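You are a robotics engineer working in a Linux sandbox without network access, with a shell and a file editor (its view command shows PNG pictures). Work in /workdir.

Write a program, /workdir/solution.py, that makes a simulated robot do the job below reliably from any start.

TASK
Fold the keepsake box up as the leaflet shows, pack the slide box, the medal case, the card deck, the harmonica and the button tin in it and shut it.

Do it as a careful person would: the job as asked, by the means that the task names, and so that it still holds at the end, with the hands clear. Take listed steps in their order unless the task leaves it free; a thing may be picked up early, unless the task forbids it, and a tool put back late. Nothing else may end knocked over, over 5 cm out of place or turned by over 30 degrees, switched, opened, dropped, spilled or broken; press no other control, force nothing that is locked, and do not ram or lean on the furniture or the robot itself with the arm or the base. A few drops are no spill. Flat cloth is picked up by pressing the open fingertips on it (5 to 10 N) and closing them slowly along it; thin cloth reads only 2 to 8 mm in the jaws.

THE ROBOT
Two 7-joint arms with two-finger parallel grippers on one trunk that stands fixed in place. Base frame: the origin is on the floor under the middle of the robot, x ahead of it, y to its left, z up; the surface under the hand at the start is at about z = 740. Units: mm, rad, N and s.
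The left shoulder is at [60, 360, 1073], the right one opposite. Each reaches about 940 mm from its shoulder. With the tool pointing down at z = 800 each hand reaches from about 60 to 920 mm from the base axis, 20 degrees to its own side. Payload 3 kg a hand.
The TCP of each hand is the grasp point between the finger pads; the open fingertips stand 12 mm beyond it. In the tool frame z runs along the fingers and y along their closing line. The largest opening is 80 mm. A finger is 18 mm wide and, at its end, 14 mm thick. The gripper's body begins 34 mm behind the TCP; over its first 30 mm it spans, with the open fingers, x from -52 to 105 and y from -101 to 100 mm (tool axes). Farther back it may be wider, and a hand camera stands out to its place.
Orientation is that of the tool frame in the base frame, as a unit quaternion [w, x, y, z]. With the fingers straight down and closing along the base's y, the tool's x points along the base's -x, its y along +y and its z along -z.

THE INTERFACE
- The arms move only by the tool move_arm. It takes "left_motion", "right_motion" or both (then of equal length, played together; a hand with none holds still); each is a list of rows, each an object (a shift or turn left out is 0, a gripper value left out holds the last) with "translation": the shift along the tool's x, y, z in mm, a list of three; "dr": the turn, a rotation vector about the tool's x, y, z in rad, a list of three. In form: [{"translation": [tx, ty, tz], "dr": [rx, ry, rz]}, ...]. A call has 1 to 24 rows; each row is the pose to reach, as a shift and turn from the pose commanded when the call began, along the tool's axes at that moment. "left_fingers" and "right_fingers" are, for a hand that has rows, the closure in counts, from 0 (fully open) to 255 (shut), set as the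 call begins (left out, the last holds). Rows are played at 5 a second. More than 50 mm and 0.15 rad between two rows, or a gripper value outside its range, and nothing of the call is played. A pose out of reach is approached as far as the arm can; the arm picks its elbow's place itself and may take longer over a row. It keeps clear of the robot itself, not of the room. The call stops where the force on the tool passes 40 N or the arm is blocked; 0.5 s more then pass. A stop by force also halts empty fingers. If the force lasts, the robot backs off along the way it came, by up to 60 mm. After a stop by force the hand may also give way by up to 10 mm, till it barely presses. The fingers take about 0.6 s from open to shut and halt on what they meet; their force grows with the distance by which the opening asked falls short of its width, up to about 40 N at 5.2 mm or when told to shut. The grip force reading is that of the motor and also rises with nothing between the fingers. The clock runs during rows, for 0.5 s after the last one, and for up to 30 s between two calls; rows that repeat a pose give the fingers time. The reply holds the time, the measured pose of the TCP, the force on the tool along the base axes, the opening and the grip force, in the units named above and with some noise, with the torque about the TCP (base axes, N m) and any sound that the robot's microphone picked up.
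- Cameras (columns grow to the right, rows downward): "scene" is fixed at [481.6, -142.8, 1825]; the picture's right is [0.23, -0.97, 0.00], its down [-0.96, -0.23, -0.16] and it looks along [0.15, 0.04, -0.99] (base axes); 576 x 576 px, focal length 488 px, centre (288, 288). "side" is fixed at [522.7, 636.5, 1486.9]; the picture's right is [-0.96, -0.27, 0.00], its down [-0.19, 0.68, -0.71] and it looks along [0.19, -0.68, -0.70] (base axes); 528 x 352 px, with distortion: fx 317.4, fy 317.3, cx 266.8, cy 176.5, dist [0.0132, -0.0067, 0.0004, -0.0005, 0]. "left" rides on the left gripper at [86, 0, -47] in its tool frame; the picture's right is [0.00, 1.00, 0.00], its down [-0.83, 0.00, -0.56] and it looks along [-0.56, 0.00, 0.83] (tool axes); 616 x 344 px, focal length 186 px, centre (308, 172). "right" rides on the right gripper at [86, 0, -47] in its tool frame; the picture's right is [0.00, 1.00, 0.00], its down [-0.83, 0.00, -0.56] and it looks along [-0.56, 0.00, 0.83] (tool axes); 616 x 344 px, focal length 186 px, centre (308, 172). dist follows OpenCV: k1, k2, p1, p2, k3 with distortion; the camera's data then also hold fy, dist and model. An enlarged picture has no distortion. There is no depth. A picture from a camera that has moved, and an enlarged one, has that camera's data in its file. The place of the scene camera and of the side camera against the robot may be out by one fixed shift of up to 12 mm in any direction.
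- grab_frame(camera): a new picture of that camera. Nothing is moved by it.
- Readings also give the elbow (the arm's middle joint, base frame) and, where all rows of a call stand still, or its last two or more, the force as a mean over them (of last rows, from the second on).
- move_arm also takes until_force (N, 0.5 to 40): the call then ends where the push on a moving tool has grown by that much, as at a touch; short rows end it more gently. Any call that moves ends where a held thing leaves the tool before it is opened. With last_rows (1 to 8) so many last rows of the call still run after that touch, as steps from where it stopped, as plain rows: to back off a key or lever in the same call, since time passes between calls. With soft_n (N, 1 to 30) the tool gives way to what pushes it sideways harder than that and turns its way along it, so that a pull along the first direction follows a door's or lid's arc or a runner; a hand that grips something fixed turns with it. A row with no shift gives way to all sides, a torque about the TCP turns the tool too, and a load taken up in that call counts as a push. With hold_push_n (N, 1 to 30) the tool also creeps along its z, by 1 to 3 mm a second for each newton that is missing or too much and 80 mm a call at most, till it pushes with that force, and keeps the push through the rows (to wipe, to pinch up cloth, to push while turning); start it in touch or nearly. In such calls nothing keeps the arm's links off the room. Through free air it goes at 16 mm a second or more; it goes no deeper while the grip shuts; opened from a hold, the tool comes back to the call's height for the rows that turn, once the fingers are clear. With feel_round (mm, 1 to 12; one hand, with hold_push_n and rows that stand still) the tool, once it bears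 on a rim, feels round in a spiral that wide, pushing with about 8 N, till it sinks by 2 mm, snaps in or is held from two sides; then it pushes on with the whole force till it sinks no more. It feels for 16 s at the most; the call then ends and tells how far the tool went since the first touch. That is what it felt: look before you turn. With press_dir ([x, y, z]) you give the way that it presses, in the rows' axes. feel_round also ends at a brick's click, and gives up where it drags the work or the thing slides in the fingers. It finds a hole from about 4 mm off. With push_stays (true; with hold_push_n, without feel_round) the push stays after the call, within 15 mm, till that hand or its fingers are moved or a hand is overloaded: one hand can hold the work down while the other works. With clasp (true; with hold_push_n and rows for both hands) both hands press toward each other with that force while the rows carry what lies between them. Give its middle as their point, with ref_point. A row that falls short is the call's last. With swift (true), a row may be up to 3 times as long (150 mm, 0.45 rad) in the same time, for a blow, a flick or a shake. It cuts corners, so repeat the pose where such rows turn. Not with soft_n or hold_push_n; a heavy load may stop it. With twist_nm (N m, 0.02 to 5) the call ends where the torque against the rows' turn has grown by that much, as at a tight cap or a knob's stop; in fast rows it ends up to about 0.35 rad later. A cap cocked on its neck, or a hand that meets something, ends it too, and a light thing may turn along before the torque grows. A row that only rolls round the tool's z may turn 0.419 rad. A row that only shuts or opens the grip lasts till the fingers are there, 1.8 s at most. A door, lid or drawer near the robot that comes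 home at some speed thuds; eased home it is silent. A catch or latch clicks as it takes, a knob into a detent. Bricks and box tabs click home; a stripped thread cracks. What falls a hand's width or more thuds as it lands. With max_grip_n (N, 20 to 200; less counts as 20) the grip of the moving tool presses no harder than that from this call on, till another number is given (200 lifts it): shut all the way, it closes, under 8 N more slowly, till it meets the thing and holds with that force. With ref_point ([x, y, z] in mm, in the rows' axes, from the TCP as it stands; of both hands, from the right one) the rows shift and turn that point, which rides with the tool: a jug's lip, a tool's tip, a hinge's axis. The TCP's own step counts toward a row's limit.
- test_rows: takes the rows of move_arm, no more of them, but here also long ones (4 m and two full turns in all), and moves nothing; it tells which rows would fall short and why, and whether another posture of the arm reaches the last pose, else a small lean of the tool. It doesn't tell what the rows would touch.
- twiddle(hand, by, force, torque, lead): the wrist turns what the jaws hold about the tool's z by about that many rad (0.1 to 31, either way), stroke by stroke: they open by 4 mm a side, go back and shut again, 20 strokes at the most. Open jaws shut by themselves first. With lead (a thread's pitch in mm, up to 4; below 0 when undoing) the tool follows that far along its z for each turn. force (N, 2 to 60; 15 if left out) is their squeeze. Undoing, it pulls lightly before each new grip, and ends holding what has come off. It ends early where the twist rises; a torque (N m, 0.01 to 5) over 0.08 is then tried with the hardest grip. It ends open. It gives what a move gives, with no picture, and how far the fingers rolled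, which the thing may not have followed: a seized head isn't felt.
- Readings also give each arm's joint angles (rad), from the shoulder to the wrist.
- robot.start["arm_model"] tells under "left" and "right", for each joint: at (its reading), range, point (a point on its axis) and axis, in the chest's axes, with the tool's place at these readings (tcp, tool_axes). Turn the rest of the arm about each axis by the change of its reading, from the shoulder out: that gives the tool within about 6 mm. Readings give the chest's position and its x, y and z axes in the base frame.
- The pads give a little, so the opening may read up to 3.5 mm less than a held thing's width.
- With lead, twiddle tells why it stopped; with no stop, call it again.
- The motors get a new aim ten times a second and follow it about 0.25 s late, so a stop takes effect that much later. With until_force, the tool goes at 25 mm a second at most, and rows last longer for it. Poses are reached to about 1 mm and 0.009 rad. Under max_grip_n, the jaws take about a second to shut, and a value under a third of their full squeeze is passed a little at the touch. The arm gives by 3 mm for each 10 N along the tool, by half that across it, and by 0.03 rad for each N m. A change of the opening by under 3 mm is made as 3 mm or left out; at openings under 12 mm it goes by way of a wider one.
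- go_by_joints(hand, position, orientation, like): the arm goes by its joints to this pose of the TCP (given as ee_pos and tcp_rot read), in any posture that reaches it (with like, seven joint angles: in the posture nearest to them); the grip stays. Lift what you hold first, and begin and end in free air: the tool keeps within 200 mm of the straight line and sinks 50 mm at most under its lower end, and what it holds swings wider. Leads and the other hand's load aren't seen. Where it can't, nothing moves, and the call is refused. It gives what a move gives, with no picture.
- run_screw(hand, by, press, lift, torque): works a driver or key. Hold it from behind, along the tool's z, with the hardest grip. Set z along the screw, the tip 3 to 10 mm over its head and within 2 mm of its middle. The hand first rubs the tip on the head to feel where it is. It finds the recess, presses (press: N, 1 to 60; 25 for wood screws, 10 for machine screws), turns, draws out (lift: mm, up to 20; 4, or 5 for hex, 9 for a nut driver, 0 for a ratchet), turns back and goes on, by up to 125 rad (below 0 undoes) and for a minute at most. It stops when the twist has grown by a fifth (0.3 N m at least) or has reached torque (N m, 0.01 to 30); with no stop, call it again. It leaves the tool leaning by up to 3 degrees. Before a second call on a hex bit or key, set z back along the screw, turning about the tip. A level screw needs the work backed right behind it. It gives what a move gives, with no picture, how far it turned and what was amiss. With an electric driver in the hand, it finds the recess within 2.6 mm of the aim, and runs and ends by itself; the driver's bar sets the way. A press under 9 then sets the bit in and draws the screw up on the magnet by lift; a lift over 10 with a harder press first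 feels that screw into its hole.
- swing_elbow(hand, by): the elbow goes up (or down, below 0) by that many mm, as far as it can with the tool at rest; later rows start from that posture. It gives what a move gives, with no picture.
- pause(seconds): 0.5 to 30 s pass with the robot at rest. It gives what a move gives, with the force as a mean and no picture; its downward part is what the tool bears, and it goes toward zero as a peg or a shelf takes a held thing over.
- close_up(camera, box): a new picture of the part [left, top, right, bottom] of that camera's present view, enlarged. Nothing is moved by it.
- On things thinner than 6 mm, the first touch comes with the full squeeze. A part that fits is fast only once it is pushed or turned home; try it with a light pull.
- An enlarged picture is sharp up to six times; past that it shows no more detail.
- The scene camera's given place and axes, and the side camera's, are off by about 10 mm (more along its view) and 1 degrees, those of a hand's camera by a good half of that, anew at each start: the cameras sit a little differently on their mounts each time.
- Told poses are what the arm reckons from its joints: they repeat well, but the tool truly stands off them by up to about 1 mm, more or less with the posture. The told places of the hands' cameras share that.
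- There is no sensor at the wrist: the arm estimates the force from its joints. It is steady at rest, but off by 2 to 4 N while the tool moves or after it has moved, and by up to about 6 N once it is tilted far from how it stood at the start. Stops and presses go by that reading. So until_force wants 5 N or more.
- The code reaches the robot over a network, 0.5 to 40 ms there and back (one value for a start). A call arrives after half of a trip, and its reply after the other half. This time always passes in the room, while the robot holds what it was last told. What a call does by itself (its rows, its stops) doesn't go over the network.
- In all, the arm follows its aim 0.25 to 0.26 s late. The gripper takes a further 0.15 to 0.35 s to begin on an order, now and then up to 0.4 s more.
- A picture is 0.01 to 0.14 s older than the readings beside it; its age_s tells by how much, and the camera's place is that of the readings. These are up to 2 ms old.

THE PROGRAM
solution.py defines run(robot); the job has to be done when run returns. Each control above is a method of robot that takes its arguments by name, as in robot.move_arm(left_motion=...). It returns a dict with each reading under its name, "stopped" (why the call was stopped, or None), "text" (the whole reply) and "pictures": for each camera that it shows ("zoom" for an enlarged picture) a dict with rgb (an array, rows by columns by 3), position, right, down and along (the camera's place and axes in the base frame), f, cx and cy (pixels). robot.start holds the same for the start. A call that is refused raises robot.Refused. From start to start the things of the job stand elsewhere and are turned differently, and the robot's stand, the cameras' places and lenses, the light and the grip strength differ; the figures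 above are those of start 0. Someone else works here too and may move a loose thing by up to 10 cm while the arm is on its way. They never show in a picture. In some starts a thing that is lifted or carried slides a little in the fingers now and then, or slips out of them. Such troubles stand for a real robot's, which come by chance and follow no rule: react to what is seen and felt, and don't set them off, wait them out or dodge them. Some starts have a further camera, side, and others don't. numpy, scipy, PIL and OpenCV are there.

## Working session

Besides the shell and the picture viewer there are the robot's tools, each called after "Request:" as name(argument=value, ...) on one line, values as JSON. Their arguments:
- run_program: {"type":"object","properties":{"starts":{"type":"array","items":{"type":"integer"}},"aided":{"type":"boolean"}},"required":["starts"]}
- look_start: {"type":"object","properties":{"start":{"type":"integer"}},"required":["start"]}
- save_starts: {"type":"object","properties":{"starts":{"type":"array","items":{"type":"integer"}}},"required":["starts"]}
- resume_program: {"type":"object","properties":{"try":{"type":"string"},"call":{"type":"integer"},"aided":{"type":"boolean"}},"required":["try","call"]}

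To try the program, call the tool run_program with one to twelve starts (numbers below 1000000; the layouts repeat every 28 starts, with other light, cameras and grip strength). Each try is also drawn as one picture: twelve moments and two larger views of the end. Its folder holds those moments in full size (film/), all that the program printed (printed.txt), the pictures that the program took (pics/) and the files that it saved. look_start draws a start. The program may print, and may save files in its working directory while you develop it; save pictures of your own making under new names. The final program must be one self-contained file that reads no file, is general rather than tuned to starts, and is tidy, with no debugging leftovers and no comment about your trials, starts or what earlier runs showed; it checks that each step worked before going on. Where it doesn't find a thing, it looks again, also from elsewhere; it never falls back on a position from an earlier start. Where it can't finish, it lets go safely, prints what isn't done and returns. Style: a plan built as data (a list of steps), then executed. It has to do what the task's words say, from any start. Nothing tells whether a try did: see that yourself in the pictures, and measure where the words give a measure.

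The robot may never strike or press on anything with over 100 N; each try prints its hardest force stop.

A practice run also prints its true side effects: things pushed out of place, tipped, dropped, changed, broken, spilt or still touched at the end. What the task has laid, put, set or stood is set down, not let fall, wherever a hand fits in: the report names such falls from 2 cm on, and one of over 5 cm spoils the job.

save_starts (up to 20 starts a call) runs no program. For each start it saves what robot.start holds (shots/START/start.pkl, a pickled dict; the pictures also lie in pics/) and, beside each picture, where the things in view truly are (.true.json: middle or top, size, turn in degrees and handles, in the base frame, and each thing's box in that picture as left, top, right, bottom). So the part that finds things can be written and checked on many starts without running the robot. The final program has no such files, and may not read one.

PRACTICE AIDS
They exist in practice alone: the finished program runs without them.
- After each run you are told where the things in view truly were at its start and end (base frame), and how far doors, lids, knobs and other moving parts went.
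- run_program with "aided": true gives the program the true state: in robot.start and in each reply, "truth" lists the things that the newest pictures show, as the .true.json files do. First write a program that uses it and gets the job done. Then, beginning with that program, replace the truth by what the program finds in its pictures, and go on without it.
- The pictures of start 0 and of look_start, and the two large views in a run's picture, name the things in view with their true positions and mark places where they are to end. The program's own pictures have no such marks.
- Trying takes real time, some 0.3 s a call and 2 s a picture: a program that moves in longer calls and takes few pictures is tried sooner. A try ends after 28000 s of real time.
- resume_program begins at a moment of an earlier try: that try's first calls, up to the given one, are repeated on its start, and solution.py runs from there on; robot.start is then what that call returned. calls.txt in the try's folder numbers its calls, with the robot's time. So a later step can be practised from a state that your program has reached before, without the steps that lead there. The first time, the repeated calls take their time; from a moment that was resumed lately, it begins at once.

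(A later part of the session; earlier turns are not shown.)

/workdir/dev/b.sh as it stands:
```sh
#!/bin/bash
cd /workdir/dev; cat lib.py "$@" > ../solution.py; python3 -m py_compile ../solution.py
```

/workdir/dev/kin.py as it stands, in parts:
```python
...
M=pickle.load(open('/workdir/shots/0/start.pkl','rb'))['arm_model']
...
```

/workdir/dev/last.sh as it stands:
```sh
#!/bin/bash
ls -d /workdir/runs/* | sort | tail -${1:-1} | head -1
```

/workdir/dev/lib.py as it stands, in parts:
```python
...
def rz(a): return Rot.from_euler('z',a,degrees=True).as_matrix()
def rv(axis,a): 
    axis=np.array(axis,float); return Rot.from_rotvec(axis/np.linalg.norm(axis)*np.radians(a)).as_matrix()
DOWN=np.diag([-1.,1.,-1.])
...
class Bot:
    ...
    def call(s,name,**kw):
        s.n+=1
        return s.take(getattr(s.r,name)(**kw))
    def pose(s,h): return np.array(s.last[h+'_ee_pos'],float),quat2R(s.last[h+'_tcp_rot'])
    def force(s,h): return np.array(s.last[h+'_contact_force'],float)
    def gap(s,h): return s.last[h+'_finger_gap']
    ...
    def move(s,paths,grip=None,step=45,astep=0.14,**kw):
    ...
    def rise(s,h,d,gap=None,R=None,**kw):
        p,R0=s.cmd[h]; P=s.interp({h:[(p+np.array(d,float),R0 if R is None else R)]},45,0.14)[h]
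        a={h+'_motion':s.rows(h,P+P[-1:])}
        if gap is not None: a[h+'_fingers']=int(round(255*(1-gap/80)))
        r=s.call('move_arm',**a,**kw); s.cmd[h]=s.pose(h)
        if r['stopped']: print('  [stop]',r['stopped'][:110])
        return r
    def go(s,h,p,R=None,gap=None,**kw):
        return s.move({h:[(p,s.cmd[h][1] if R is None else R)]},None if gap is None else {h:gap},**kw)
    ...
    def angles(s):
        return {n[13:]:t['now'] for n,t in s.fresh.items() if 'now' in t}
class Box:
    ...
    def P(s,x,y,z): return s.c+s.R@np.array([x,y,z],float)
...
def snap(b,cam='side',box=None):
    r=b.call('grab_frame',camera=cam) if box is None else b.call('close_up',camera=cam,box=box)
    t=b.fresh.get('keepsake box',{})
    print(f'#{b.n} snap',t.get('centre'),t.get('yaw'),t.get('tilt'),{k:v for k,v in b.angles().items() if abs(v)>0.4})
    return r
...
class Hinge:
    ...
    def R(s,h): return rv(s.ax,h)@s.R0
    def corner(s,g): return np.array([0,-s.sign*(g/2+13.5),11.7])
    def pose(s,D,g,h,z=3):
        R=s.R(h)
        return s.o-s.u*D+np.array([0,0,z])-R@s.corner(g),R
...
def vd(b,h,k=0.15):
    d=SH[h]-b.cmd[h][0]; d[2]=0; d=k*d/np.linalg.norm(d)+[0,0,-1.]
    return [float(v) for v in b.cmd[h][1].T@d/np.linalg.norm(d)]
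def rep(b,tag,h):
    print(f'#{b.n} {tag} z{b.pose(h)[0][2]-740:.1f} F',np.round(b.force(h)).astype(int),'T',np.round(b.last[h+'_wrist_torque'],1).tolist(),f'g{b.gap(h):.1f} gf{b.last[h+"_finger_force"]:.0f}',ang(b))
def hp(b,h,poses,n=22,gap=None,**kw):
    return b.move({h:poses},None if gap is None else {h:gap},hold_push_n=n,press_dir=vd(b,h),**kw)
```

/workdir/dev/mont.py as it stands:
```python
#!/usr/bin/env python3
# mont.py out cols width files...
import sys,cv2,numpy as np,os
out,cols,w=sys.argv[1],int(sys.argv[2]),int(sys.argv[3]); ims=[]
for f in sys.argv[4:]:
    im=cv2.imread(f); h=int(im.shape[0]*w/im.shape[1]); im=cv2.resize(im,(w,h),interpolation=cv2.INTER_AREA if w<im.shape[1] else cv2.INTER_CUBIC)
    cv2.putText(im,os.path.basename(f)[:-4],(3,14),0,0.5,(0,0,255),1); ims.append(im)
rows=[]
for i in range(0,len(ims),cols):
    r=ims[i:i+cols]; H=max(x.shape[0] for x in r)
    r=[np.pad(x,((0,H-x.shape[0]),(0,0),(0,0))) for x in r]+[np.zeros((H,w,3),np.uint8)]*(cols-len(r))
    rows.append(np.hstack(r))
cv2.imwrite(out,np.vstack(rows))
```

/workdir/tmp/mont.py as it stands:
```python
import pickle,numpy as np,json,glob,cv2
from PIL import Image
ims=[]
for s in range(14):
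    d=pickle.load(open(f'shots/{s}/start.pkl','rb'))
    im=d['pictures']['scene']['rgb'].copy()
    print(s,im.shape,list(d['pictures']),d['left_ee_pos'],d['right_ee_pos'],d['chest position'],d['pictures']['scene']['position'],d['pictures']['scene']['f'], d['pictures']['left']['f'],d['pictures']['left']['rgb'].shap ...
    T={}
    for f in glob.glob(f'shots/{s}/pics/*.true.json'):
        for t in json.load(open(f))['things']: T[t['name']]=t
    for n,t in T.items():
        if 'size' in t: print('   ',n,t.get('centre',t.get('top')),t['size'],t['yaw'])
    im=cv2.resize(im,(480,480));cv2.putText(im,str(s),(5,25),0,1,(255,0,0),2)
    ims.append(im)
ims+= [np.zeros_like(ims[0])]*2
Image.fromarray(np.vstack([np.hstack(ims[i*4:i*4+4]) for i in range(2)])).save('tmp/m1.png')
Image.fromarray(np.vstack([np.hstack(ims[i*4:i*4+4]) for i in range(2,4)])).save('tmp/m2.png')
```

Request:
run_program(starts=[10], aided=true)

```text
start 10: the program ran to its end; ended at 33 s after 27 calls; force stops 2, the hardest at 40 N; side effects: none; picture: runs/021_start10/film.png
truly, at the start (base frame, mm): keepsake box middle [622.0, -43.0, 741.0], turned -4.0 degrees; slide box middle [656.0, 464.0, 750.0], turned 52.0 degrees; keepsake box inside top [622.0, -42.0, 743.0], turned -4.0 degrees; medal case middle [811.0, 419.0, 750.0], turned -10.0 degrees; card deck middle [537.0, -503.0, 749.0], turned -175.0 degrees; harmonica middle [652.0, -360.0, 749.0], turned 114.0 degrees; button tin middle [883.0, -291.0, 750.0], turned -138.0 degrees; keepsake box inner wall middle [607.0, -232.0, 741.0], turned to 0.0 degrees (shut 90.0, open 0.0); keepsake box left front ear middle [485.0, -166.0, 741.0], turned to -0.0 degrees (shut 90.0, open 0.0); keepsake box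 wall top middle [610.0, -204.0, 741.0], turned to -0.0 degrees (shut 90.0, open 0.0); keepsake box left back ear middle [505.0, 97.0, 741.0], turned to 0.0 degrees (shut 90.0, open 0.0); keepsake box back wall middle [632.0, 88.0, 741.0], turned to -0.0 degrees (shut 90.0, open 0.0); keepsake box front wall middle [612.0, -175.0, 741.0], turned to -0.0 degrees (shut 90.0, open 0.0); keepsake box left lid wing middle [524.0, 227.0, 741.0], turned to 0.0 degrees (shut 90.0, open 0.0); keepsake box lid middle [641.0, 215.0, 741.0], turned to 0.0 degrees (shut 90.0, open 0.0); keepsake box left side middle [495.0, -34.0, 741.0], turned to 0.0 degrees (shut 90.0, open 0.0)
truly, at the end (base frame, mm): keepsake box middle [629.0, -42.0, 742.0], turned -3.0 degrees; slide box middle [656.0, 464.0, 750.0], turned 52.0 degrees; keepsake box inside top [629.0, -41.0, 743.0], turned -3.0 degrees; medal case middle [811.0, 419.0, 750.0], turned -10.0 degrees; card deck middle [537.0, -503.0, 749.0], turned -175.0 degrees; harmonica middle [652.0, -360.0, 749.0], turned 114.0 degrees; button tin middle [883.0, -291.0, 750.0], turned -138.0 degrees; keepsake box left side middle [504.0, -35.0, 751.0], turned to 22.9 degrees (shut 90.0, open 0.0); keepsake box left lid wing middle [527.0, 227.0, 742.0], turned to 0.0 degrees (shut 90.0, open 0.0); keepsake box left back ear middle [512.0, 96.0, 751.0], turned to 0.0 degrees (shut 90.0, open 0.0); keepsake box lid middle [643.0, 216.0, 741.0], turned to 0.0 degrees (shut 90.0, open 0.0); keepsake box left front ear middle [497.0, -168.0, 751.0], turned to 0.0 degrees (shut 90.0, open 0.0); keepsake box back wall middle [636.0, 90.0, 741.0], turned to -0.0 degrees (shut 90.0, open 0.0); keepsake box front wall middle [622.0, -174.0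, 742.0], turned to 0.0 degrees (shut 90.0, open 0.0); keepsake box lid flap middle [650.0, 339.0, 742.0], turned to 0.0 degrees (shut 90.0, open 0.0); keepsake box wall top middle [620.0, -203.0, 742.0], turned to -0.0 degrees (shut 90.0, open 0.0)
truly, parts that move: keepsake box inner wall turns from 90 (shut) to 0 (open) degrees: 0 at the start, 0 to 0 on the way, 0 at the end; keepsake box left front ear turns from 90 (shut) to 0 (open) degrees: -0 at the start, -0 to -0 on the way, 0 at the end; keepsake box wall top turns from 90 (shut) to 0 (open) degrees: -0 at the start, -0 to -0 on the way, -0 at the end; keepsake box left back ear turns from 90 (shut) to 0 (open) degrees: 0 at the start, 0 to 0 on the way, 0 at the end; keepsake box back wall turns from 90 (shut) to 0 (open) degrees: -0 at the start, -0 to -0 on the way, -0 at the end; keepsake box front wall turns from 90 (shut) to 0 (open) degrees: -0 at the start, -0 to -0 on the way, 0 at the end; keepsake box left lid wing turns from 90 (shut) to 0 (open) degrees: 0 at the start, 0 to 0 on the way, 0 at the end; keepsake box lid turns from 90 (shut) to 0 (open) degrees: 0 at the start, 0 to 0 on the way, 0 at the end
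#2 snap [622.0, -43.0, 741.0] -4.0 0 {}
#4 press z13.9 F [-4 -3 24] T [-0.1, -0.7, -0.2] g78.8 gf0 622 -43 741 -4 0 | 
#5 shut z14.0 F [-7 -3 22] T [-0.2, -0.7, -0.3] g72.4 gf17 621 -43 741 -4 0 | 
  [stop] stopped in row 2 (right hand): the force on the tool passed its limit at 40 N (the readings are from after the
#6 20 z15.0 F [ 0 -1  0] T [0.2, 0.1, -0.4] g71.0 gf2 629 -44 741 -4 0 | Lside=1
#8 open z39.8 F [ 2 -1 -1] T [0.2, 0.1, 0.0] g79.7 gf0 629 -44 741 -4 0 | Lside=1
#9 snap [629.0, -44.0, 741.0] -4.0 0 {'left side': 0.8}
#11 press z13.8 F [-4 -1 24] T [-0.4, -0.8, -0.0] g79.1 gf0 629 -44 741 -4 0 | Lside=1
#12 shut z13.8 F [-6 -1 22] T [-0.2, -1.0, 0.0] g75.6 gf16 628 -44 741 -4 0 | Lside=1
#14 10 z19.9 F [-6  0 26] T [-0.5, -1.3, -0.3] g74.8 gf19 629 -44 741 -4 0 | Lside=14
#16 20 z27.4 F [-6  0 29] T [-0.4, -1.2, -0.4] g72.6 gf17 629 -44 741 -4 0 | Lside=31
#18 27 z33.0 F [-5  0 30] T [-0.2, -0.8, -0.1] g66.7 gf17 629 -44 741 -4 0 | Lside=45
#20 33 z36.1 F [-6 -1 32] T [-0.2, -0.4, 0.1] g60.5 gf16 629 -44 741 -4 0 | Lside=54
  [stop] stopped in row 2 (right hand): the force on the tool passed its limit at 40 N (the readings are from after the
#22 38 z29.9 F [-1  2  0] T [0.0, -0.0, -0.0] g27.5 gf0 628 -42 742 -3 0 | Lside=23
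#24 shut z24.2 F [-6  2 16] T [-0.1, -1.4, -0.1] g0.0 gf19 629 -42 741 -3 0 | Lside=23
#26 up z76.8 F [ 0  0 -1] T [-0.1, 0.0, -0.2] g79.9 gf0 629 -42 742 -3 0 | Lside=23
```

```bash
cd /workdir && cat > dev/e6.py <<'EOF'
def run(robot):
    b=Bot(robot); B=Box(b); h='right'
    H=Hinge(B,(-101.6,0),(-1,0),1)
    b.move({'left':[(B.P(-100,230,75),B.R@rv([1,0,0],-35)@rz(-90)@DOWN)],h:[H.pose(38,80,0,120)]})
    snap(b,'right')
    def look(): b.call('close_up',camera='left',box=[228,110,388,230]); 
    cur=[0]
    def tilt(t,**kw):
        c=H.corner(b.gap(h)); p,R=b.cmd[h]; q=p+R@c
        n=int(abs(t-cur[0])/1.4)+3
        ts=cur[0]+(t-cur[0])*(1-np.cos(np.pi*np.arange(1,n+1)/n))/2
        hp(b,h,[(q-H.R(x)@c,H.R(x)) for x in ts],n=20,**kw);rep(b,t,h);cur[0]=t
    b.move({h:[H.pose(39,80,0,4)]})
    hp(b,h,[b.cmd[h]]*7);rep(b,'press',h)
    hp(b,h,[b.cmd[h]]*3,gap=0,max_grip_n=20);rep(b,'shut',h)
    tilt(22);look()
    b.rise(h,[0,0,25],gap=80);rep(b,'open',h)
    snap(b,'right');B=Box(b);H=Hinge(B,(-101.6,0),(-1,0),1);cur[0]=0
    b.move({h:[H.pose(40,80,0,20),H.pose(40,80,0,4)]})
    hp(b,h,[b.cmd[h]]*7);rep(b,'press',h)
    hp(b,h,[b.cmd[h]]*3,gap=0,max_grip_n=20);rep(b,'shut',h)
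    look()
    for t in (10,20,27,33,38): tilt(t);look()
    hp(b,h,[b.cmd[h]]*5,gap=0,max_grip_n=40);rep(b,'shut',h);look()
    b.rise(h,[0,0,60],gap=80);rep(b,'up',h);look()
EOF
dev/b.sh e6.py
```

```text
(no output)
```

Request:
run_program(starts=[10], aided=true)

```text
start 10: the program ran to its end; ended at 40 s after 27 calls; force stops 2, the hardest at 40 N; side effects: none; picture: runs/022_start10/film.png
truly, at the start (base frame, mm): keepsake box middle [622.0, -43.0, 741.0], turned -4.0 degrees; slide box middle [656.0, 464.0, 750.0], turned 52.0 degrees; keepsake box inside top [622.0, -42.0, 743.0], turned -4.0 degrees; medal case middle [811.0, 419.0, 750.0], turned -10.0 degrees; card deck middle [537.0, -503.0, 749.0], turned -175.0 degrees; harmonica middle [652.0, -360.0, 749.0], turned 114.0 degrees; button tin middle [883.0, -291.0, 750.0], turned -138.0 degrees; keepsake box inner wall middle [607.0, -232.0, 741.0], turned to 0.0 degrees (shut 90.0, open 0.0); keepsake box left front ear middle [485.0, -166.0, 741.0], turned to -0.0 degrees (shut 90.0, open 0.0); keepsake box wall top middle [610.0, -204.0, 741.0], turned to -0.0 degrees (shut 90.0, open 0.0); keepsake box left back ear middle [505.0, 97.0, 741.0], turned to 0.0 degrees (shut 90.0, open 0.0); keepsake box back wall middle [632.0, 88.0, 741.0], turned to -0.0 degrees (shut 90.0, open 0.0); keepsake box front wall middle [612.0, -175.0, 741.0], turned to -0.0 degrees (shut 90.0, open 0.0); keepsake box left lid wing middle [524.0, 227.0, 741.0], turned to 0.0 degrees (shut 90.0, open 0.0); keepsake box lid middle [641.0, 215.0, 741.0], turned to 0.0 degrees (shut 90.0, open 0.0); keepsake box left side middle [495.0, -34.0, 741.0], turned to 0.0 degrees (shut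 90.0, open 0.0)
truly, at the end (base frame, mm): keepsake box middle [628.0, -42.0, 742.0], turned -3.0 degrees; slide box middle [656.0, 464.0, 750.0], turned 52.0 degrees; keepsake box inside top [628.0, -41.0, 743.0], turned -3.0 degrees; medal case middle [811.0, 419.0, 750.0], turned -10.0 degrees; card deck middle [537.0, -503.0, 749.0], turned -175.0 degrees; harmonica middle [652.0, -360.0, 749.0], turned 114.0 degrees; button tin middle [883.0, -291.0, 750.0], turned -138.0 degrees; keepsake box left side middle [501.0, -37.0, 749.0], turned to 16.3 degrees (shut 90.0, open 0.0); keepsake box left lid wing middle [522.0, 225.0, 742.0], turned to 0.0 degrees (shut 90.0, open 0.0); keepsake box left back ear middle [507.0, 95.0, 749.0], turned to 0.0 degrees (shut 90.0, open 0.0); keepsake box lid middle [639.0, 217.0, 741.0], turned to 0.0 degrees (shut 90.0, open 0.0); keepsake box left front ear middle [496.0, -169.0, 749.0], turned to 0.0 degrees (shut 90.0, open 0.0); keepsake box back wall middle [633.0, 90.0, 742.0], turned to -0.0 degrees (shut 90.0, open 0.0); keepsake box front wall middle [622.0, -174.0, 742.0], turned to 0.0 degrees (shut 90.0, open 0.0); keepsake box lid flap middle [644.0, 339.0, 742.0], turned to 0.0 degrees (shut 90.0, open 0.0); keepsake box wall top middle [620.0, -203.0, 742.0], turned to 0.0 degrees (shut 90.0, open 0.0)
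truly, parts that move: keepsake box inner wall turns from 90 (shut) to 0 (open) degrees: 0 at the start, 0 to 0 on the way, 0 at the end; keepsake box left front ear turns from 90 (shut) to 0 (open) degrees: -0 at the start, -0 to -0 on the way, 0 at the end; keepsake box wall top turns from 90 (shut) to 0 (open) degrees: -0 at the start, -0 to -0 on the way, 0 at the end; keepsake box left back ear turns from 90 (shut) to 0 (open) degrees: 0 at the start, 0 to 0 on the way, 0 at the end; keepsake box back wall turns from 90 (shut) to 0 (open) degrees: -0 at the start, -0 to -0 on the way, -0 at the end; keepsake box front wall turns from 90 (shut) to 0 (open) degrees: -0 at the start, -0 to 0.1 on the way, 0 at the end; keepsake box left lid wing turns from 90 (shut) to 0 (open) degrees: 0 at the start, 0 to 0 on the way, 0 at the end; keepsake box lid turns from 90 (shut) to 0 (open) degrees: 0 at the start, 0 to 0 on the way, 0 at the end
#2 snap [622.0, -43.0, 741.0] -4.0 0 {}
#4 press z13.9 F [-4 -3 24] T [-0.1, -0.7, -0.2] g78.8 gf0 622 -43 741 -4 0 | 
#5 shut z14.0 F [-7 -3 22] T [-0.2, -0.7, -0.3] g72.4 gf17 621 -43 741 -4 0 | 
#6 22 z28.8 F [-6  0 28] T [-0.5, -1.1, 0.0] g68.6 gf16 621 -43 741 -4 0 | Lside=34
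#8 open z40.8 F [ 2  2 -1] T [0.0, 0.1, 0.1] g79.7 gf0 624 -43 742 -4 0 | Lside=11
#9 snap [624.0, -43.0, 742.0] -4.0 0 {'left side': 11.1}
#11 press z13.9 F [-6 -4 23] T [-0.3, -1.1, -0.2] g78.6 gf0 624 -43 741 -4 0 | Lside=11
#12 shut z14.2 F [-7 -3 23] T [-0.1, -1.0, -0.2] g71.0 gf16 624 -43 741 -4 0 | Lside=12
#14 10 z20.2 F [-8  0 25] T [-0.2, -1.1, -0.2] g69.1 gf19 624 -43 741 -4 0 | Lside=26
#16 20 z28.0 F [-6  0 26] T [-0.0, -0.7, -0.1] g63.5 gf17 624 -43 741 -4 0 | Lside=43
#18 27 z24.0 F [2 2 4] T [0.0, -0.0, 0.0] g15.1 gf0 630 -43 741 -3 0 | Lside=23
  [stop] stopped in row 5 (right hand): the force on the tool passed its limit at 40 N (the readings are from after the
#20 33 z22.4 F [-1  3  6] T [-0.2, -0.2, -0.0] g7.8 gf0 629 -42 741 -3 0 | Lside=16
  [stop] stopped in row 2 (right hand): the force on the tool passed its limit at 40 N (the readings are from after the
#22 38 z20.7 F [-1  0  4] T [-0.2, -0.0, -0.1] g0.0 gf0 629 -42 741 -2 0 | Lside=16
#24 shut z18.2 F [-5 -2 21] T [-0.3, -0.6, -0.0] g0.0 gf0 629 -42 741 -2 0 | Lside=16
#26 up z69.4 F [ 1  0 -1] T [0.2, 0.2, -0.1] g79.7 gf0 628 -42 742 -3 0 | Lside=16
```

```bash
cd /workdir && d=$(dev/last.sh); python3 dev/mont.py tmp/m.png 3 500 $(ls $d/pics/*zoom.png | head -6)
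```

```text
(no output)
```

View /workdir/tmp/m.png

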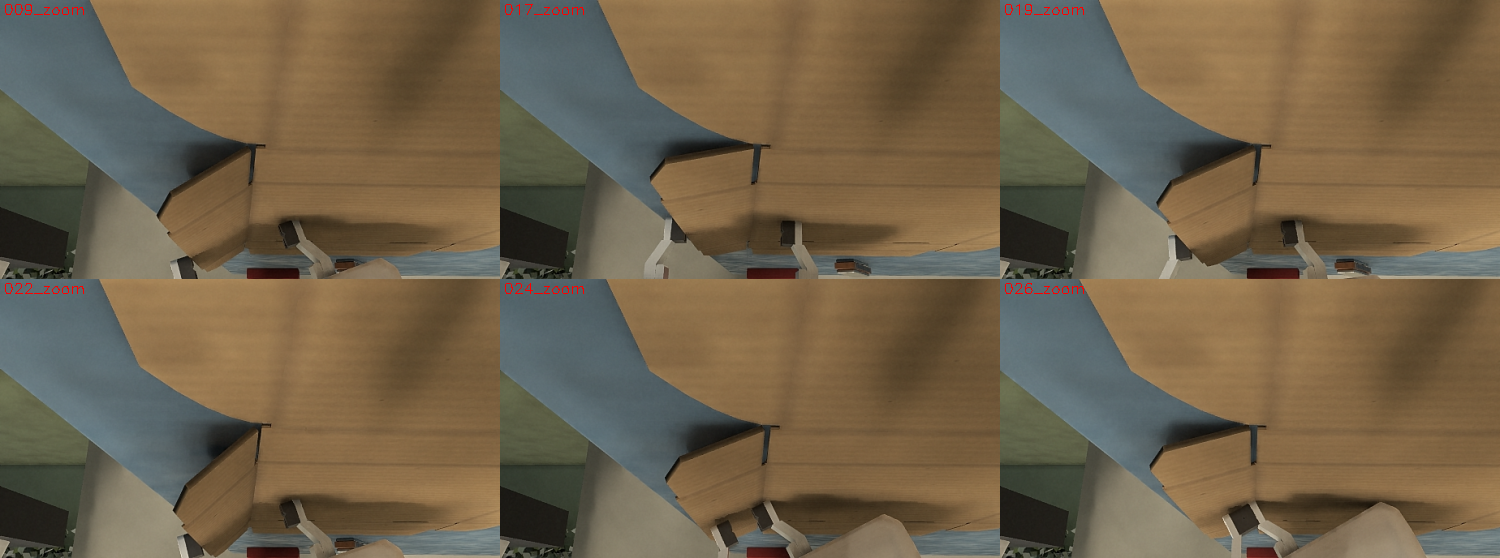

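```bash
cd /workdir && tail -3 runs/021_start10/calls.txt | cut -c1-150; cat > dev/e7.py <<'EOF'
def run(robot):
    b=Bot(robot); h='right'; snap(b,'right'); B=Box(b)
    H=Hinge(B,(-101.6,0),(-1,0),1); D=41
    b.go('left',B.P(-110,225,55))
    def look(): b.call('close_up',camera='left',box=[248,150,368,240]); 
    b.move({h:[H.pose(D,80,0,40),H.pose(D,80,-1,4)]})
    hp(b,h,[b.cmd[h]]*7,n=16);rep(b,'press',h);look()
    for i,(g,t) in enumerate(((74,-1),(71,0),(68,3),(65,7),(61,12),(57,17),(52,21),(46,25),(40,28),(34,30),(28,30),(22,30),(17,30),(13,30))):
        b.move({h:[H.pose(D,g,t,4)]},{h:g},astep=0.025,hold_push_n=18,press_dir=vd(b,h),max_grip_n=200);rep(b,(g,t),h)
        if i in (1,3,5,7,9,11,13): look()
    b.call('pause',seconds=1);rep(b,'pause',h)
    b.move({h:[H.pose(D,80,15,6)]},{h:80});b.rise(h,[0,0,70]);rep(b,'up',h);look()
EOF
dev/b.sh e7.py
```

```text
25 31.8 s close_up
26 32.9 s move_arm
27 32.9 s close_up
```

Request:
resume_program(try="021_start10", call=27, aided=true)

```text
start 10: the program ran to its end; ended at 58 s after 30 calls; force stops 3, the hardest at 40 N; side effects: none; picture: runs/023_start10/film.png
truly, at the start (base frame, mm): keepsake box middle [622.0, -43.0, 741.0], turned -4.0 degrees; slide box middle [656.0, 464.0, 750.0], turned 52.0 degrees; keepsake box inside top [622.0, -42.0, 743.0], turned -4.0 degrees; medal case middle [811.0, 419.0, 750.0], turned -10.0 degrees; card deck middle [537.0, -503.0, 749.0], turned -175.0 degrees; harmonica middle [652.0, -360.0, 749.0], turned 114.0 degrees; button tin middle [883.0, -291.0, 750.0], turned -138.0 degrees; keepsake box inner wall middle [607.0, -232.0, 741.0], turned to 0.0 degrees (shut 90.0, open 0.0); keepsake box left front ear middle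 [485.0, -166.0, 741.0], turned to -0.0 degrees (shut 90.0, open 0.0); keepsake box wall top middle [610.0, -204.0, 741.0], turned to -0.0 degrees (shut 90.0, open 0.0); keepsake box left back ear middle [505.0, 97.0, 741.0], turned to 0.0 degrees (shut 90.0, open 0.0); keepsake box back wall middle [632.0, 88.0, 741.0], turned to -0.0 degrees (shut 90.0, open 0.0); keepsake box front wall middle [612.0, -175.0, 741.0], turned to -0.0 degrees (shut 90.0, open 0.0); keepsake box left lid wing middle [524.0, 227.0, 741.0], turned to 0.0 degrees (shut 90.0, open 0.0); keepsake box lid middle [641.0, 215.0, 741.0], turned to 0.0 degrees (shut 90.0, open 0.0); keepsake box left side middle [495.0, -34.0, 741.0], turned to 0.0 degrees (shut 90.0, open 0.0)
truly, at the end (base frame, mm): keepsake box middle [629.0, -41.0, 742.0], turned -3.0 degrees; slide box middle [656.0, 464.0, 750.0], turned 52.0 degrees; keepsake box inside top [629.0, -40.0, 743.0], turned -3.0 degrees; medal case middle [811.0, 419.0, 750.0], turned -10.0 degrees; card deck middle [537.0, -503.0, 749.0], turned -175.0 degrees; harmonica middle [652.0, -360.0, 749.0], turned 114.0 degrees; button tin middle [883.0, -291.0, 750.0], turned -138.0 degrees; keepsake box left side middle [522.0, -35.0, 766.0], turned to 76.1 degrees (shut 90.0, open 0.0); keepsake box left lid wing middle [526.0, 227.0, 742.0], turned to 0.0 degrees (shut 90.0, open 0.0); keepsake box left back ear middle [529.0, 96.0, 766.0], turned to -0.6 degrees (shut 90.0, open 0.0); keepsake box lid middle [643.0, 217.0, 742.0], turned to -0.0 degrees (shut 90.0, open 0.0); keepsake box left front ear middle [514.0, -168.0, 766.0], turned to -0.6 degrees (shut 90.0, open 0.0); keepsake box back wall middle [636.0, 91.0, 742.0], turned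 to 0.0 degrees (shut 90.0, open 0.0); keepsake box front wall middle [622.0, -173.0, 742.0], turned to 0.0 degrees (shut 90.0, open 0.0); keepsake box lid flap middle [650.0, 340.0, 742.0], turned to 0.0 degrees (shut 90.0, open 0.0); keepsake box wall top middle [620.0, -202.0, 742.0], turned to -0.0 degrees (shut 90.0, open 0.0)
truly, parts that move: keepsake box inner wall turns from 90 (shut) to 0 (open) degrees: 0 at the start, 0 to 0 on the way, 0 at the end; keepsake box left front ear turns from 90 (shut) to 0 (open) degrees: -0 at the start, -5.3 to -0 on the way, -0.6 at the end; keepsake box wall top turns from 90 (shut) to 0 (open) degrees: -0 at the start, -0 to -0 on the way, -0 at the end; keepsake box left back ear turns from 90 (shut) to 0 (open) degrees: 0 at the start, -5.3 to 0 on the way, -0.6 at the end; keepsake box back wall turns from 90 (shut) to 0 (open) degrees: -0 at the start, -0 to -0 on the way, 0 at the end; keepsake box front wall turns from 90 (shut) to 0 (open) degrees: -0 at the start, -0 to -0 on the way, 0 at the end; keepsake box left lid wing turns from 90 (shut) to 0 (open) degrees: 0 at the start, 0 to 0 on the way, 0 at the end; keepsake box lid turns from 90 (shut) to 0 (open) degrees: 0 at the start, 0 to 0 on the way, -0 at the end
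#1 snap [629.0, -42.0, 742.0] -3.0 0 {'left side': 22.9}
#4 press z13.9 F [-2 -2 18] T [-0.2, -0.1, -0.2] g79.7 gf0 629 -42 741 -3 0 | Lside=23
  [stop] stopped in row 1 (right hand): the force on the tool passed its limit at 40 N (the readings are from after the
#6 (74, -1) z14.3 F [ 0  2 -2] T [-0.2, -0.1, -0.2] g73.4 gf0 629 -42 741 -3 0 | Lside=23
#7 (71, 0) z13.8 F [-6 -2 19] T [-0.3, -0.8, -0.3] g69.4 gf0 628 -42 741 -3 0 | Lside=24
#9 (68, 3) z15.8 F [-5  0 19] T [-0.2, -0.7, -0.2] g69.4 gf0 631 -41 741 -3 0 | Lside=28
#10 (65, 7) z18.2 F [-4  0 21] T [-0.0, -1.1, -0.3] g64.5 gf0 630 -41 741 -3 0 | Lside=36
#12 (61, 12) z20.6 F [-4 -1 19] T [-0.1, -1.1, -0.2] g59.7 gf0 630 -41 741 -3 0 | Lside=47
#13 (57, 17) z22.7 F [-5 -2 22] T [-0.1, -1.1, -0.1] g55.6 gf0 630 -41 741 -3 0 | Lside=58
#15 (52, 21) z24.5 F [-6  0 23] T [-0.3, -1.1, -0.0] g51.0 gf0 630 -41 741 -3 0 | Lside=69
#16 (46, 25) z25.9 F [-4  1 19] T [-0.2, -0.5, -0.1] g44.6 gf0 630 -41 741 -3 0 | Lside=82
#18 (40, 28) z26.4 F [-4  0 19] T [-0.2, -0.6, -0.0] g38.6 gf0 630 -41 741 -3 0 | Lside=94
#19 (34, 30) z26.1 F [-6  0 22] T [-0.3, -0.6, 0.1] g32.4 gf0 630 -41 741 -3 0 | Lside=104
#21 (28, 30) z25.2 F [-3  2 20] T [-0.2, -0.4, 0.0] g26.7 gf0 630 -41 741 -3 0 | Lside=113
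#22 (22, 30) z24.2 F [-5  0 22] T [-0.2, -0.3, 0.1] g21.9 gf1 630 -41 741 -3 0 | Lside=121
#24 (17, 30) z23.4 F [-4  0 19] T [-0.1, -0.3, 0.0] g17.8 gf2 631 -41 741 -3 0 | Lside=132
#25 (13, 30) z22.8 F [-7 -1 22] T [-0.2, -0.3, 0.1] g15.9 gf7 631 -41 741 -3 0 | Lside=137 Lbackear=-4 Lfrontear=-4
#27 pause z22.8 F [-6 -1 21] T [-0.2, -0.2, 0.1] g15.9 gf6 631 -41 741 -3 0 | Lside=137 Lbackear=-5 Lfrontear=-5
#29 up z91.1 F [ 0  3 -2] T [-0.3, -0.0, 0.0] g79.9 gf0 629 -41 742 -3 0 | Lside=76 Lbackear=-1 Lfrontear=-1
```

```bash
cd /workdir
d=$(dev/last.sh); python3 dev/mont.py tmp/m.png 3 480 $(ls $d/pics/*zoom.png | tail -9)
```

```text
(no output)
```

View /workdir/tmp/m.png

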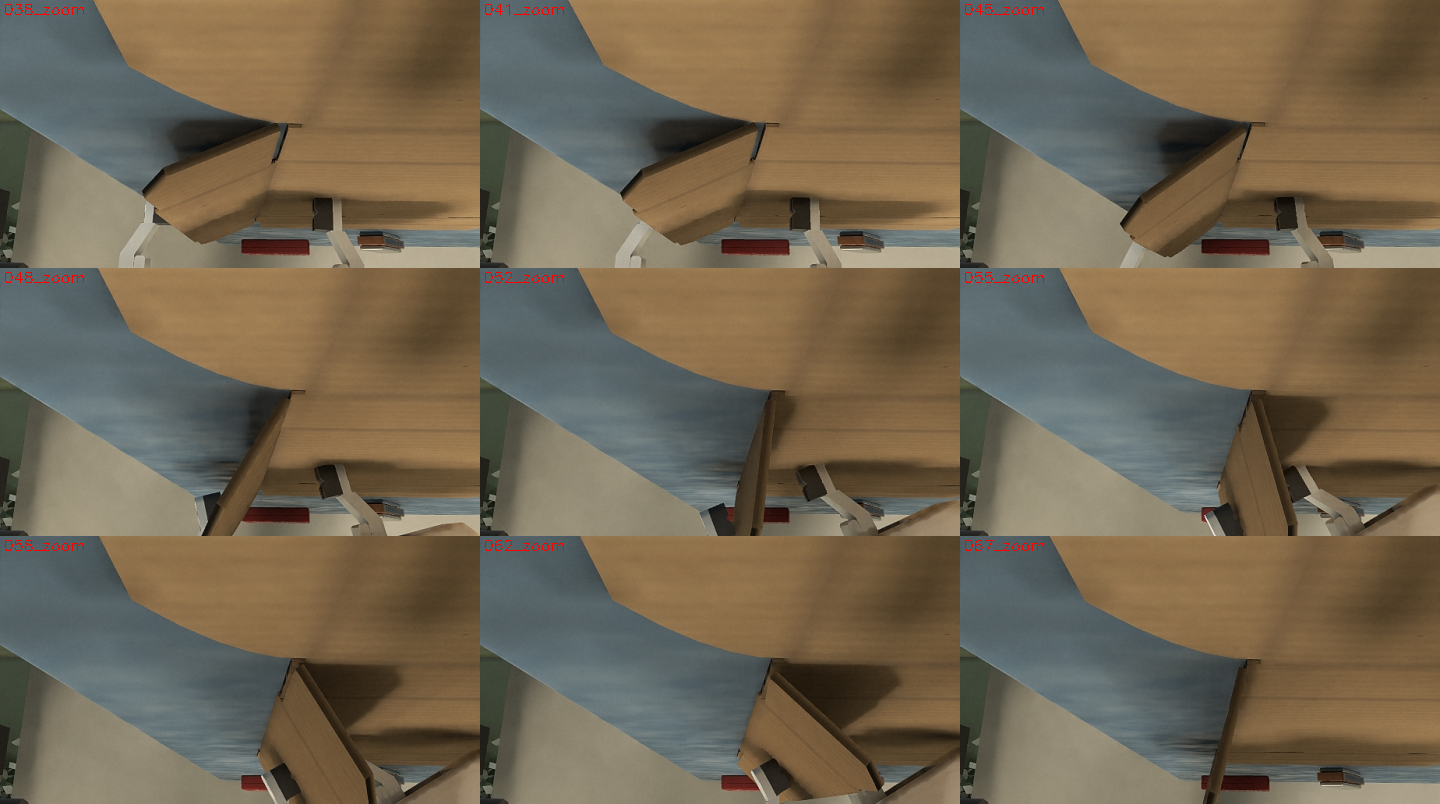

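```bash
cd /workdir && tail -8 runs/023_start10/calls.txt | cut -c1-150; cat > dev/e7.py <<'EOF'
def run(robot):
    b=Bot(robot); h='right'; snap(b,'right'); B=Box(b)
    H=Hinge(B,(-101.6,0),(-1,0),1); D=42
    b.move({h:[H.pose(D,80,15,40),H.pose(D,80,15,4)]})
    hp(b,h,[b.cmd[h]]*7,n=16);rep(b,'press',h)
    def st(g,t): b.move({h:[H.pose(D,g,t,4)]},{h:g},astep=0.03,hold_push_n=18,press_dir=vd(b,h))
    for dw in (0.5,5,10,20,30,60):
        for g,t in ((66,17),(52,21),(40,27),(30,28),(22,28),(16,28)): st(g,t)
        a=b.angles()['left side']
        for i in range(int(np.ceil(dw/30))): b.call('pause',seconds=min(dw,30))
        rep(b,f'held {dw} {a}',h)
        for g,t in ((28,28),(42,26),(56,20),(68,15)): st(g,t)
        rep(b,'free',h)
    b.rise(h,[0,0,70]);rep(b,'up',h)
    for i in range(3): b.call('pause',seconds=30);rep(b,'wait',h)
EOF
dev/b.sh e7.py
```

```text
50 51.3 s close_up
51 52.5 s move_arm
52 53.7 s move_arm
53 53.7 s close_up
54 55.3 s pause
55 56.7 s move_arm
56 57.8 s move_arm
57 57.8 s close_up
```

Request:
resume_program(try="023_start10", call=57, aided=true)

```text
start 10: the program ran to its end; ended at 357 s after 74 calls; force stops 1, the hardest at 40 N; side effects: none; picture: runs/024_start10/film.png
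truly, at the start (base frame, mm): keepsake box middle [622.0, -43.0, 741.0], turned -4.0 degrees; slide box middle [656.0, 464.0, 750.0], turned 52.0 degrees; keepsake box inside top [622.0, -42.0, 743.0], turned -4.0 degrees; medal case middle [811.0, 419.0, 750.0], turned -10.0 degrees; card deck middle [537.0, -503.0, 749.0], turned -175.0 degrees; harmonica middle [652.0, -360.0, 749.0], turned 114.0 degrees; button tin middle [883.0, -291.0, 750.0], turned -138.0 degrees; keepsake box inner wall middle [607.0, -232.0, 741.0], turned to 0.0 degrees (shut 90.0, open 0.0); keepsake box left front ear middle [485.0, -166.0, 741.0], turned to -0.0 degrees (shut 90.0, open 0.0); keepsake box wall top middle [610.0, -204.0, 741.0], turned to -0.0 degrees (shut 90.0, open 0.0); keepsake box left back ear middle [505.0, 97.0, 741.0], turned to 0.0 degrees (shut 90.0, open 0.0); keepsake box back wall middle [632.0, 88.0, 741.0], turned to -0.0 degrees (shut 90.0, open 0.0); keepsake box front wall middle [612.0, -175.0, 741.0], turned to -0.0 degrees (shut 90.0, open 0.0); keepsake box left lid wing middle [524.0, 227.0, 741.0], turned to 0.0 degrees (shut 90.0, open 0.0); keepsake box lid middle [641.0, 215.0, 741.0], turned to 0.0 degrees (shut 90.0, open 0.0); keepsake box left side middle [495.0, -34.0, 741.0], turned to 0.0 degrees (shut 90.0, open 0.0)
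truly, at the end (base frame, mm): keepsake box middle [633.0, -41.0, 742.0], turned -3.0 degrees; slide box middle [656.0, 464.0, 750.0], turned 52.0 degrees; keepsake box inside top [633.0, -40.0, 743.0], turned -3.0 degrees; medal case middle [811.0, 419.0, 750.0], turned -10.0 degrees; card deck middle [537.0, -503.0, 749.0], turned -175.0 degrees; harmonica middle [652.0, -360.0, 749.0], turned 114.0 degrees; button tin middle [883.0, -291.0, 750.0], turned -138.0 degrees; keepsake box left side middle [527.0, -36.0, 767.0], turned to 79.3 degrees (shut 90.0, open 0.0); keepsake box left lid wing middle [529.0, 227.0, 742.0], turned to 0.0 degrees (shut 90.0, open 0.0); keepsake box left back ear middle [533.0, 96.0, 766.0], turned to -1.2 degrees (shut 90.0, open 0.0); keepsake box lid middle [646.0, 218.0, 742.0], turned to -0.0 degrees (shut 90.0, open 0.0); keepsake box left front ear middle [519.0, -168.0, 766.0], turned to -1.2 degrees (shut 90.0, open 0.0); keepsake box back wall middle [640.0, 91.0, 742.0], turned to 0.0 degrees (shut 90.0, open 0.0); keepsake box front wall middle [626.0, -173.0, 742.0], turned to 0.0 degrees (shut 90.0, open 0.0); keepsake box lid flap middle [653.0, 340.0, 742.0], turned to 0.0 degrees (shut 90.0, open 0.0); keepsake box wall top middle [625.0, -202.0, 742.0], turned to -0.0 degrees (shut 90.0, open 0.0)
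truly, parts that move: keepsake box inner wall turns from 90 (shut) to 0 (open) degrees: 0 at the start, 0 to 0 on the way, 0 at the end; keepsake box left front ear turns from 90 (shut) to 0 (open) degrees: -0 at the start, -5.3 to -0 on the way, -1.2 at the end; keepsake box wall top turns from 90 (shut) to 0 (open) degrees: -0 at the start, -0 to -0 on the way, -0 at the end; keepsake box left back ear turns from 90 (shut) to 0 (open) degrees: 0 at the start, -5.3 to 0 on the way, -1.2 at the end; keepsake box back wall turns from 90 (shut) to 0 (open) degrees: -0 at the start, -0 to 0.1 on the way, 0 at the end; keepsake box front wall turns from 90 (shut) to 0 (open) degrees: -0 at the start, -0 to 0.1 on the way, 0 at the end; keepsake box left lid wing turns from 90 (shut) to 0 (open) degrees: 0 at the start, 0 to 0 on the way, 0 at the end; keepsake box lid turns from 90 (shut) to 0 (open) degrees: 0 at the start, -0.1 to 0 on the way, -0 at the end
#1 snap [629.0, -41.0, 742.0] -3.0 0 {'left side': 76.1, 'left back ear': -0.6, 'left front ear': -0.6}
#3 press z25.3 F [-4  1 16] T [-0.2, -0.6, -0.0] g78.0 gf0 630 -41 741 -3 0 | Lside=76 Lbackear=-1 Lfrontear=-1
#10 held 0.5 134.5 z22.8 F [-3  2 19] T [-0.2, -0.4, 0.2] g17.8 gf4 632 -41 741 -3 0 | Lside=134 Lbackear=-1 Lfrontear=-1
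#14 free z24.1 F [ 4  2 13] T [0.2, -0.7, 0.1] g68.3 gf0 635 -40 741 -3 0 | Lside=77 Lbackear=-1 Lfrontear=-1
#21 held 5 135.2 z22.7 F [-7  0 21] T [0.1, -0.2, -0.1] g17.0 gf3 630 -41 741 -4 0 | Lside=135 Lbackear=-2 Lfrontear=-2
#25 free z24.7 F [ 5  4 12] T [0.0, -0.7, -0.0] g68.0 gf0 634 -41 741 -3 0 | Lside=79 Lbackear=-1 Lfrontear=-1
#32 held 10 134.4 z22.6 F [ 0  2 19] T [-0.1, -0.4, -0.0] g17.0 gf2 633 -40 741 -4 0 | Lside=134 Lbackear=-1 Lfrontear=-1
#36 free z24.0 F [ 4  2 16] T [0.1, -0.7, -0.1] g68.6 gf0 635 -40 741 -3 0 | Lside=79 Lbackear=-1 Lfrontear=-1
#43 held 20 134.2 z22.7 F [-5  2 19] T [-0.4, -0.3, -0.1] g16.7 gf2 631 -41 741 -4 0 | Lside=134 Lbackear=-1 Lfrontear=-1
#47 free z24.5 F [ 4  4 12] T [0.0, -0.9, 0.0] g68.0 gf1 635 -40 741 -4 0 | Lside=79 Lbackear=-1 Lfrontear=-1
#54 held 30 133.8 z22.5 F [ 0  1 20] T [-0.0, -0.3, -0.1] g16.2 gf2 633 -41 741 -3 0 | Lside=134 Lbackear=-1 Lfrontear=-1
#58 free z24.3 F [ 5  2 13] T [0.1, -0.7, -0.1] g68.9 gf1 637 -40 741 -3 0 | Lside=79 Lbackear=-1 Lfrontear=-1
#66 held 60 130.1 z22.3 F [ 0  2 19] T [-0.0, 0.1, 0.2] g16.5 gf1 634 -40 741 -3 0 | Lside=130 Lbackear=-1 Lfrontear=-1
#70 free z24.3 F [ 6  1 14] T [0.3, -0.6, 0.1] g68.6 gf2 638 -40 741 -3 0 | Lside=79 Lbackear=-1 Lfrontear=-1
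#71 up z85.4 F [0 3 0] T [-0.1, 0.2, -0.0] g68.0 gf0 633 -41 742 -3 0 | Lside=79 Lbackear=-1 Lfrontear=-1
#72 wait z85.3 F [0 2 0] T [-0.1, 0.2, -0.0] g68.0 gf0 633 -41 742 -3 0 | Lside=79 Lbackear=-1 Lfrontear=-1
#73 wait z85.3 F [0 2 0] T [-0.1, 0.2, 0.0] g68.0 gf0 633 -41 742 -3 0 | Lside=79 Lbackear=-1 Lfrontear=-1
#74 wait z85.3 F [0 3 0] T [-0.1, 0.1, 0.0] g68.0 gf0 633 -41 742 -3 0 | Lside=79 Lbackear=-1 Lfrontear=-1
```

```bash
cd /workdir
grep -h -o '"foot_top_z": \[[0-9. ,]*\]' shots/*/pics/000_scene.true.json | cut -d[ -f2 | cut -d, -f1 | sort | uniq -c
cat > dev/fold.py <<'EOF'
class Fail(Exception): pass
def rot2(h): h=np.radians(h); return np.array([[np.cos(h),-np.sin(h)],[np.sin(h),np.cos(h)]])
def hook_step(a,L,D,hmax):
    """gap and tilt that hold the flap at angle a"""
    e=np.array([np.cos(np.radians(a)),np.sin(np.radians(a))]); n=np.array([e[1],-e[0]])
    o=np.array([D,-1.5])+1.5*n
    q=o+(L-6)*e
    w=np.sqrt(q@q-17.5**2); h=np.degrees(np.arctan2(q[1],q[0])-np.arctan2(17.5,w))
    if h>hmax or a>90:
        h=hmax; M=rot2(h); s=17.5 if a<90+h else 0
        w=(o@n-s*(M[:,1]@n))/(M[:,0]@n)
    return float(np.clip(w-13.5,0,80)),h+1.0
PARTS={'left side':((-101.6,0),(-1,0),51.4),'right side':((101.6,0),(1,0),51.4),
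 'left lid wing':((-97,272),(-1,0),40),'right lid wing':((97,272),(1,0),40),'lid flap':((0,360.5),(0,1),42.5)}
class Fold:
    def __init__(s,b,h,name,cam):
        s.b=b;s.h=h;s.name=name;s.o,s.u,s.L=PARTS[name]; s.cam=cam; s.locate()
    def locate(s):
        B=Box(s.b); H=Hinge(B,s.o,s.u,1)
        s.H=H if H.R0[:,0]@s.cam>0 else Hinge(B,s.o,s.u,-1)
    def a(s): return s.b.truth['keepsake box '+s.name]['now']
    def rep(s,tag):
        b=s.b;t=b.truth['keepsake box']
        print(f'#{b.n} {tag} a={s.a():.0f} F',np.round(b.force(s.h)).astype(int),f'g{b.gap(s.h):.1f}/{b.last[s.h+"_finger_force"]:.0f}',[int(v) for v in t['centre'][:2]],int(t['yaw']))
    def chk(s,r):
        if r['stopped']: s.rep('STOP');raise Fail()
    def seat(s,D,g,t,P):
        b,h,H=s.b,s.h,s.H
        b.move({h:[H.pose(D,g,t,14),H.pose(D,g,t,4)]},{h:g}); s.chk(hp(b,h,[b.cmd[h]]*6,n=P))
    def step(s,D,g,t,P,**kw):
        b,h=s.b,s.h
        s.chk(b.move({h:[s.H.pose(D,g,t,4)]},{h:g},astep=0.025,hold_push_n=P,press_dir=vd(b,h),**kw))
    def lift(s,tilts,dwell):
        b,h,H=s.b,s.h,s.H
        e=s.L*np.cos(np.radians(s.a()))+1; D=min(93.5-e-3,44)
        g=min(80,D-13.5+e+4)
        s.seat(D,g,0,23)
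        s.chk(hp(b,h,[b.cmd[h]]*3,gap=0,max_grip_n=20,n=23)); s.rep('shut')
        g=b.gap(h); c=H.corner(g); p,R=b.cmd[h]; q=p+R@c
        ts=tilts[0]*(1-np.cos(np.pi*np.arange(1,16)/15))/2
        s.chk(hp(b,h,[(q-H.R(x)@c,H.R(x)) for x in ts],n=22)); s.rep('tilt')
        g=b.gap(h)+1; c=H.corner(g); p,R=b.cmd[h]; q=p+R@c
        for t in tilts[1:]:
            g-=3.2
            s.chk(b.move({h:[(q-H.R(t)@H.corner(g),H.R(t))]},{h:g},astep=0.02,hold_push_n=20,press_dir=vd(b,h)));s.rep(t)
        b.call('pause',seconds=dwell);s.rep('held')
        b.rise(h,[0,0,8],gap=80);s.rep('free');s.locate()
    def hook(s,D,angles,dwell,hmax=22,P=14):
        b,h,H=s.b,s.h,s.H; a0=s.a()
        g,t=hook_step(a0,s.L,D,hmax); t=max(t-3,-1)
        s.seat(D,min(80,g+10),t,10)
        log=[]
        for a in angles:
            if a<a0+2: continue
            g,t=hook_step(a,s.L,D,hmax); s.step(D,g,t,P); log.append(f'{a}:{s.a():.0f}/{b.last[h+"_finger_force"]:.0f}')
        print(' '.join(log))
        b.call('pause',seconds=dwell);s.rep('held')
        for k in (0.75,0.5):
            g,t=hook_step(angles[-1]*k,s.L,D,hmax); s.step(D,min(80,g+3),hmax,P)
        b.rise(h,[0,0,8],gap=80);s.rep('free');s.locate()
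EOF
cat > dev/e8.py <<'EOF'
def run(robot):
    b=Bot(robot); B=Box(b)
    b.go('left',[480,380,950])
    for h,name,cam in (('right','left side',[0,-1,0]),('right','right side',[0,-1,0])):
        F=Fold(b,h,name,cam)
        b.move({h:[F.H.pose(38,80,0,110)]},{h:80}); b.call('grab_frame',camera=h);F.locate()
        F.lift((16,22,26),5)
        if F.a()<22: F.lift((12,18,23),5)
        F.hook(41,(26,32,40,50,62,75,88),3)
        F.hook(58,(60,75,90,110,128,142,153),5)
        b.rise(h,[0,0,80]);F.rep('up')
EOF
dev/b.sh fold.py e8.py; cd dev; python3 -c "
exec(open('lib.py').read());exec(open('fold.py').read())
for L,D,A in ((51.4,41,(22,26,32,40,50,62,75,88)),(51.4,58,(50,60,75,90,110,128,142,153,165)),(40,44,(28,35,45,60,75,90,110,130,150)),(40,54,(50,75,90,110,130,150,165))): print([(a,)+tuple(np.round(hook_step(a,L,D,22)).astype(int).tolist()) for a in A])"
```

```text
    168 740.0
[(22, 70, -1), (26, 69, 1), (32, 68, 4), (40, 66, 8), (50, 63, 12), (62, 58, 18), (75, 52, 23), (88, 41, 23)]
[(50, 79, 10), (60, 75, 14), (75, 67, 19), (90, 58, 23), (110, 43, 23), (128, 35, 23), (142, 28, 23), (153, 22, 23), (165, 12, 23)]
[(28, 60, -2), (35, 59, 0), (45, 57, 4), (60, 52, 10), (75, 46, 14), (90, 40, 18), (110, 29, 23), (130, 23, 23), (150, 15, 23)]
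[(50, 65, 5), (75, 56, 13), (90, 48, 16), (110, 39, 23), (130, 31, 23), (150, 21, 23), (165, 10, 23)]
```

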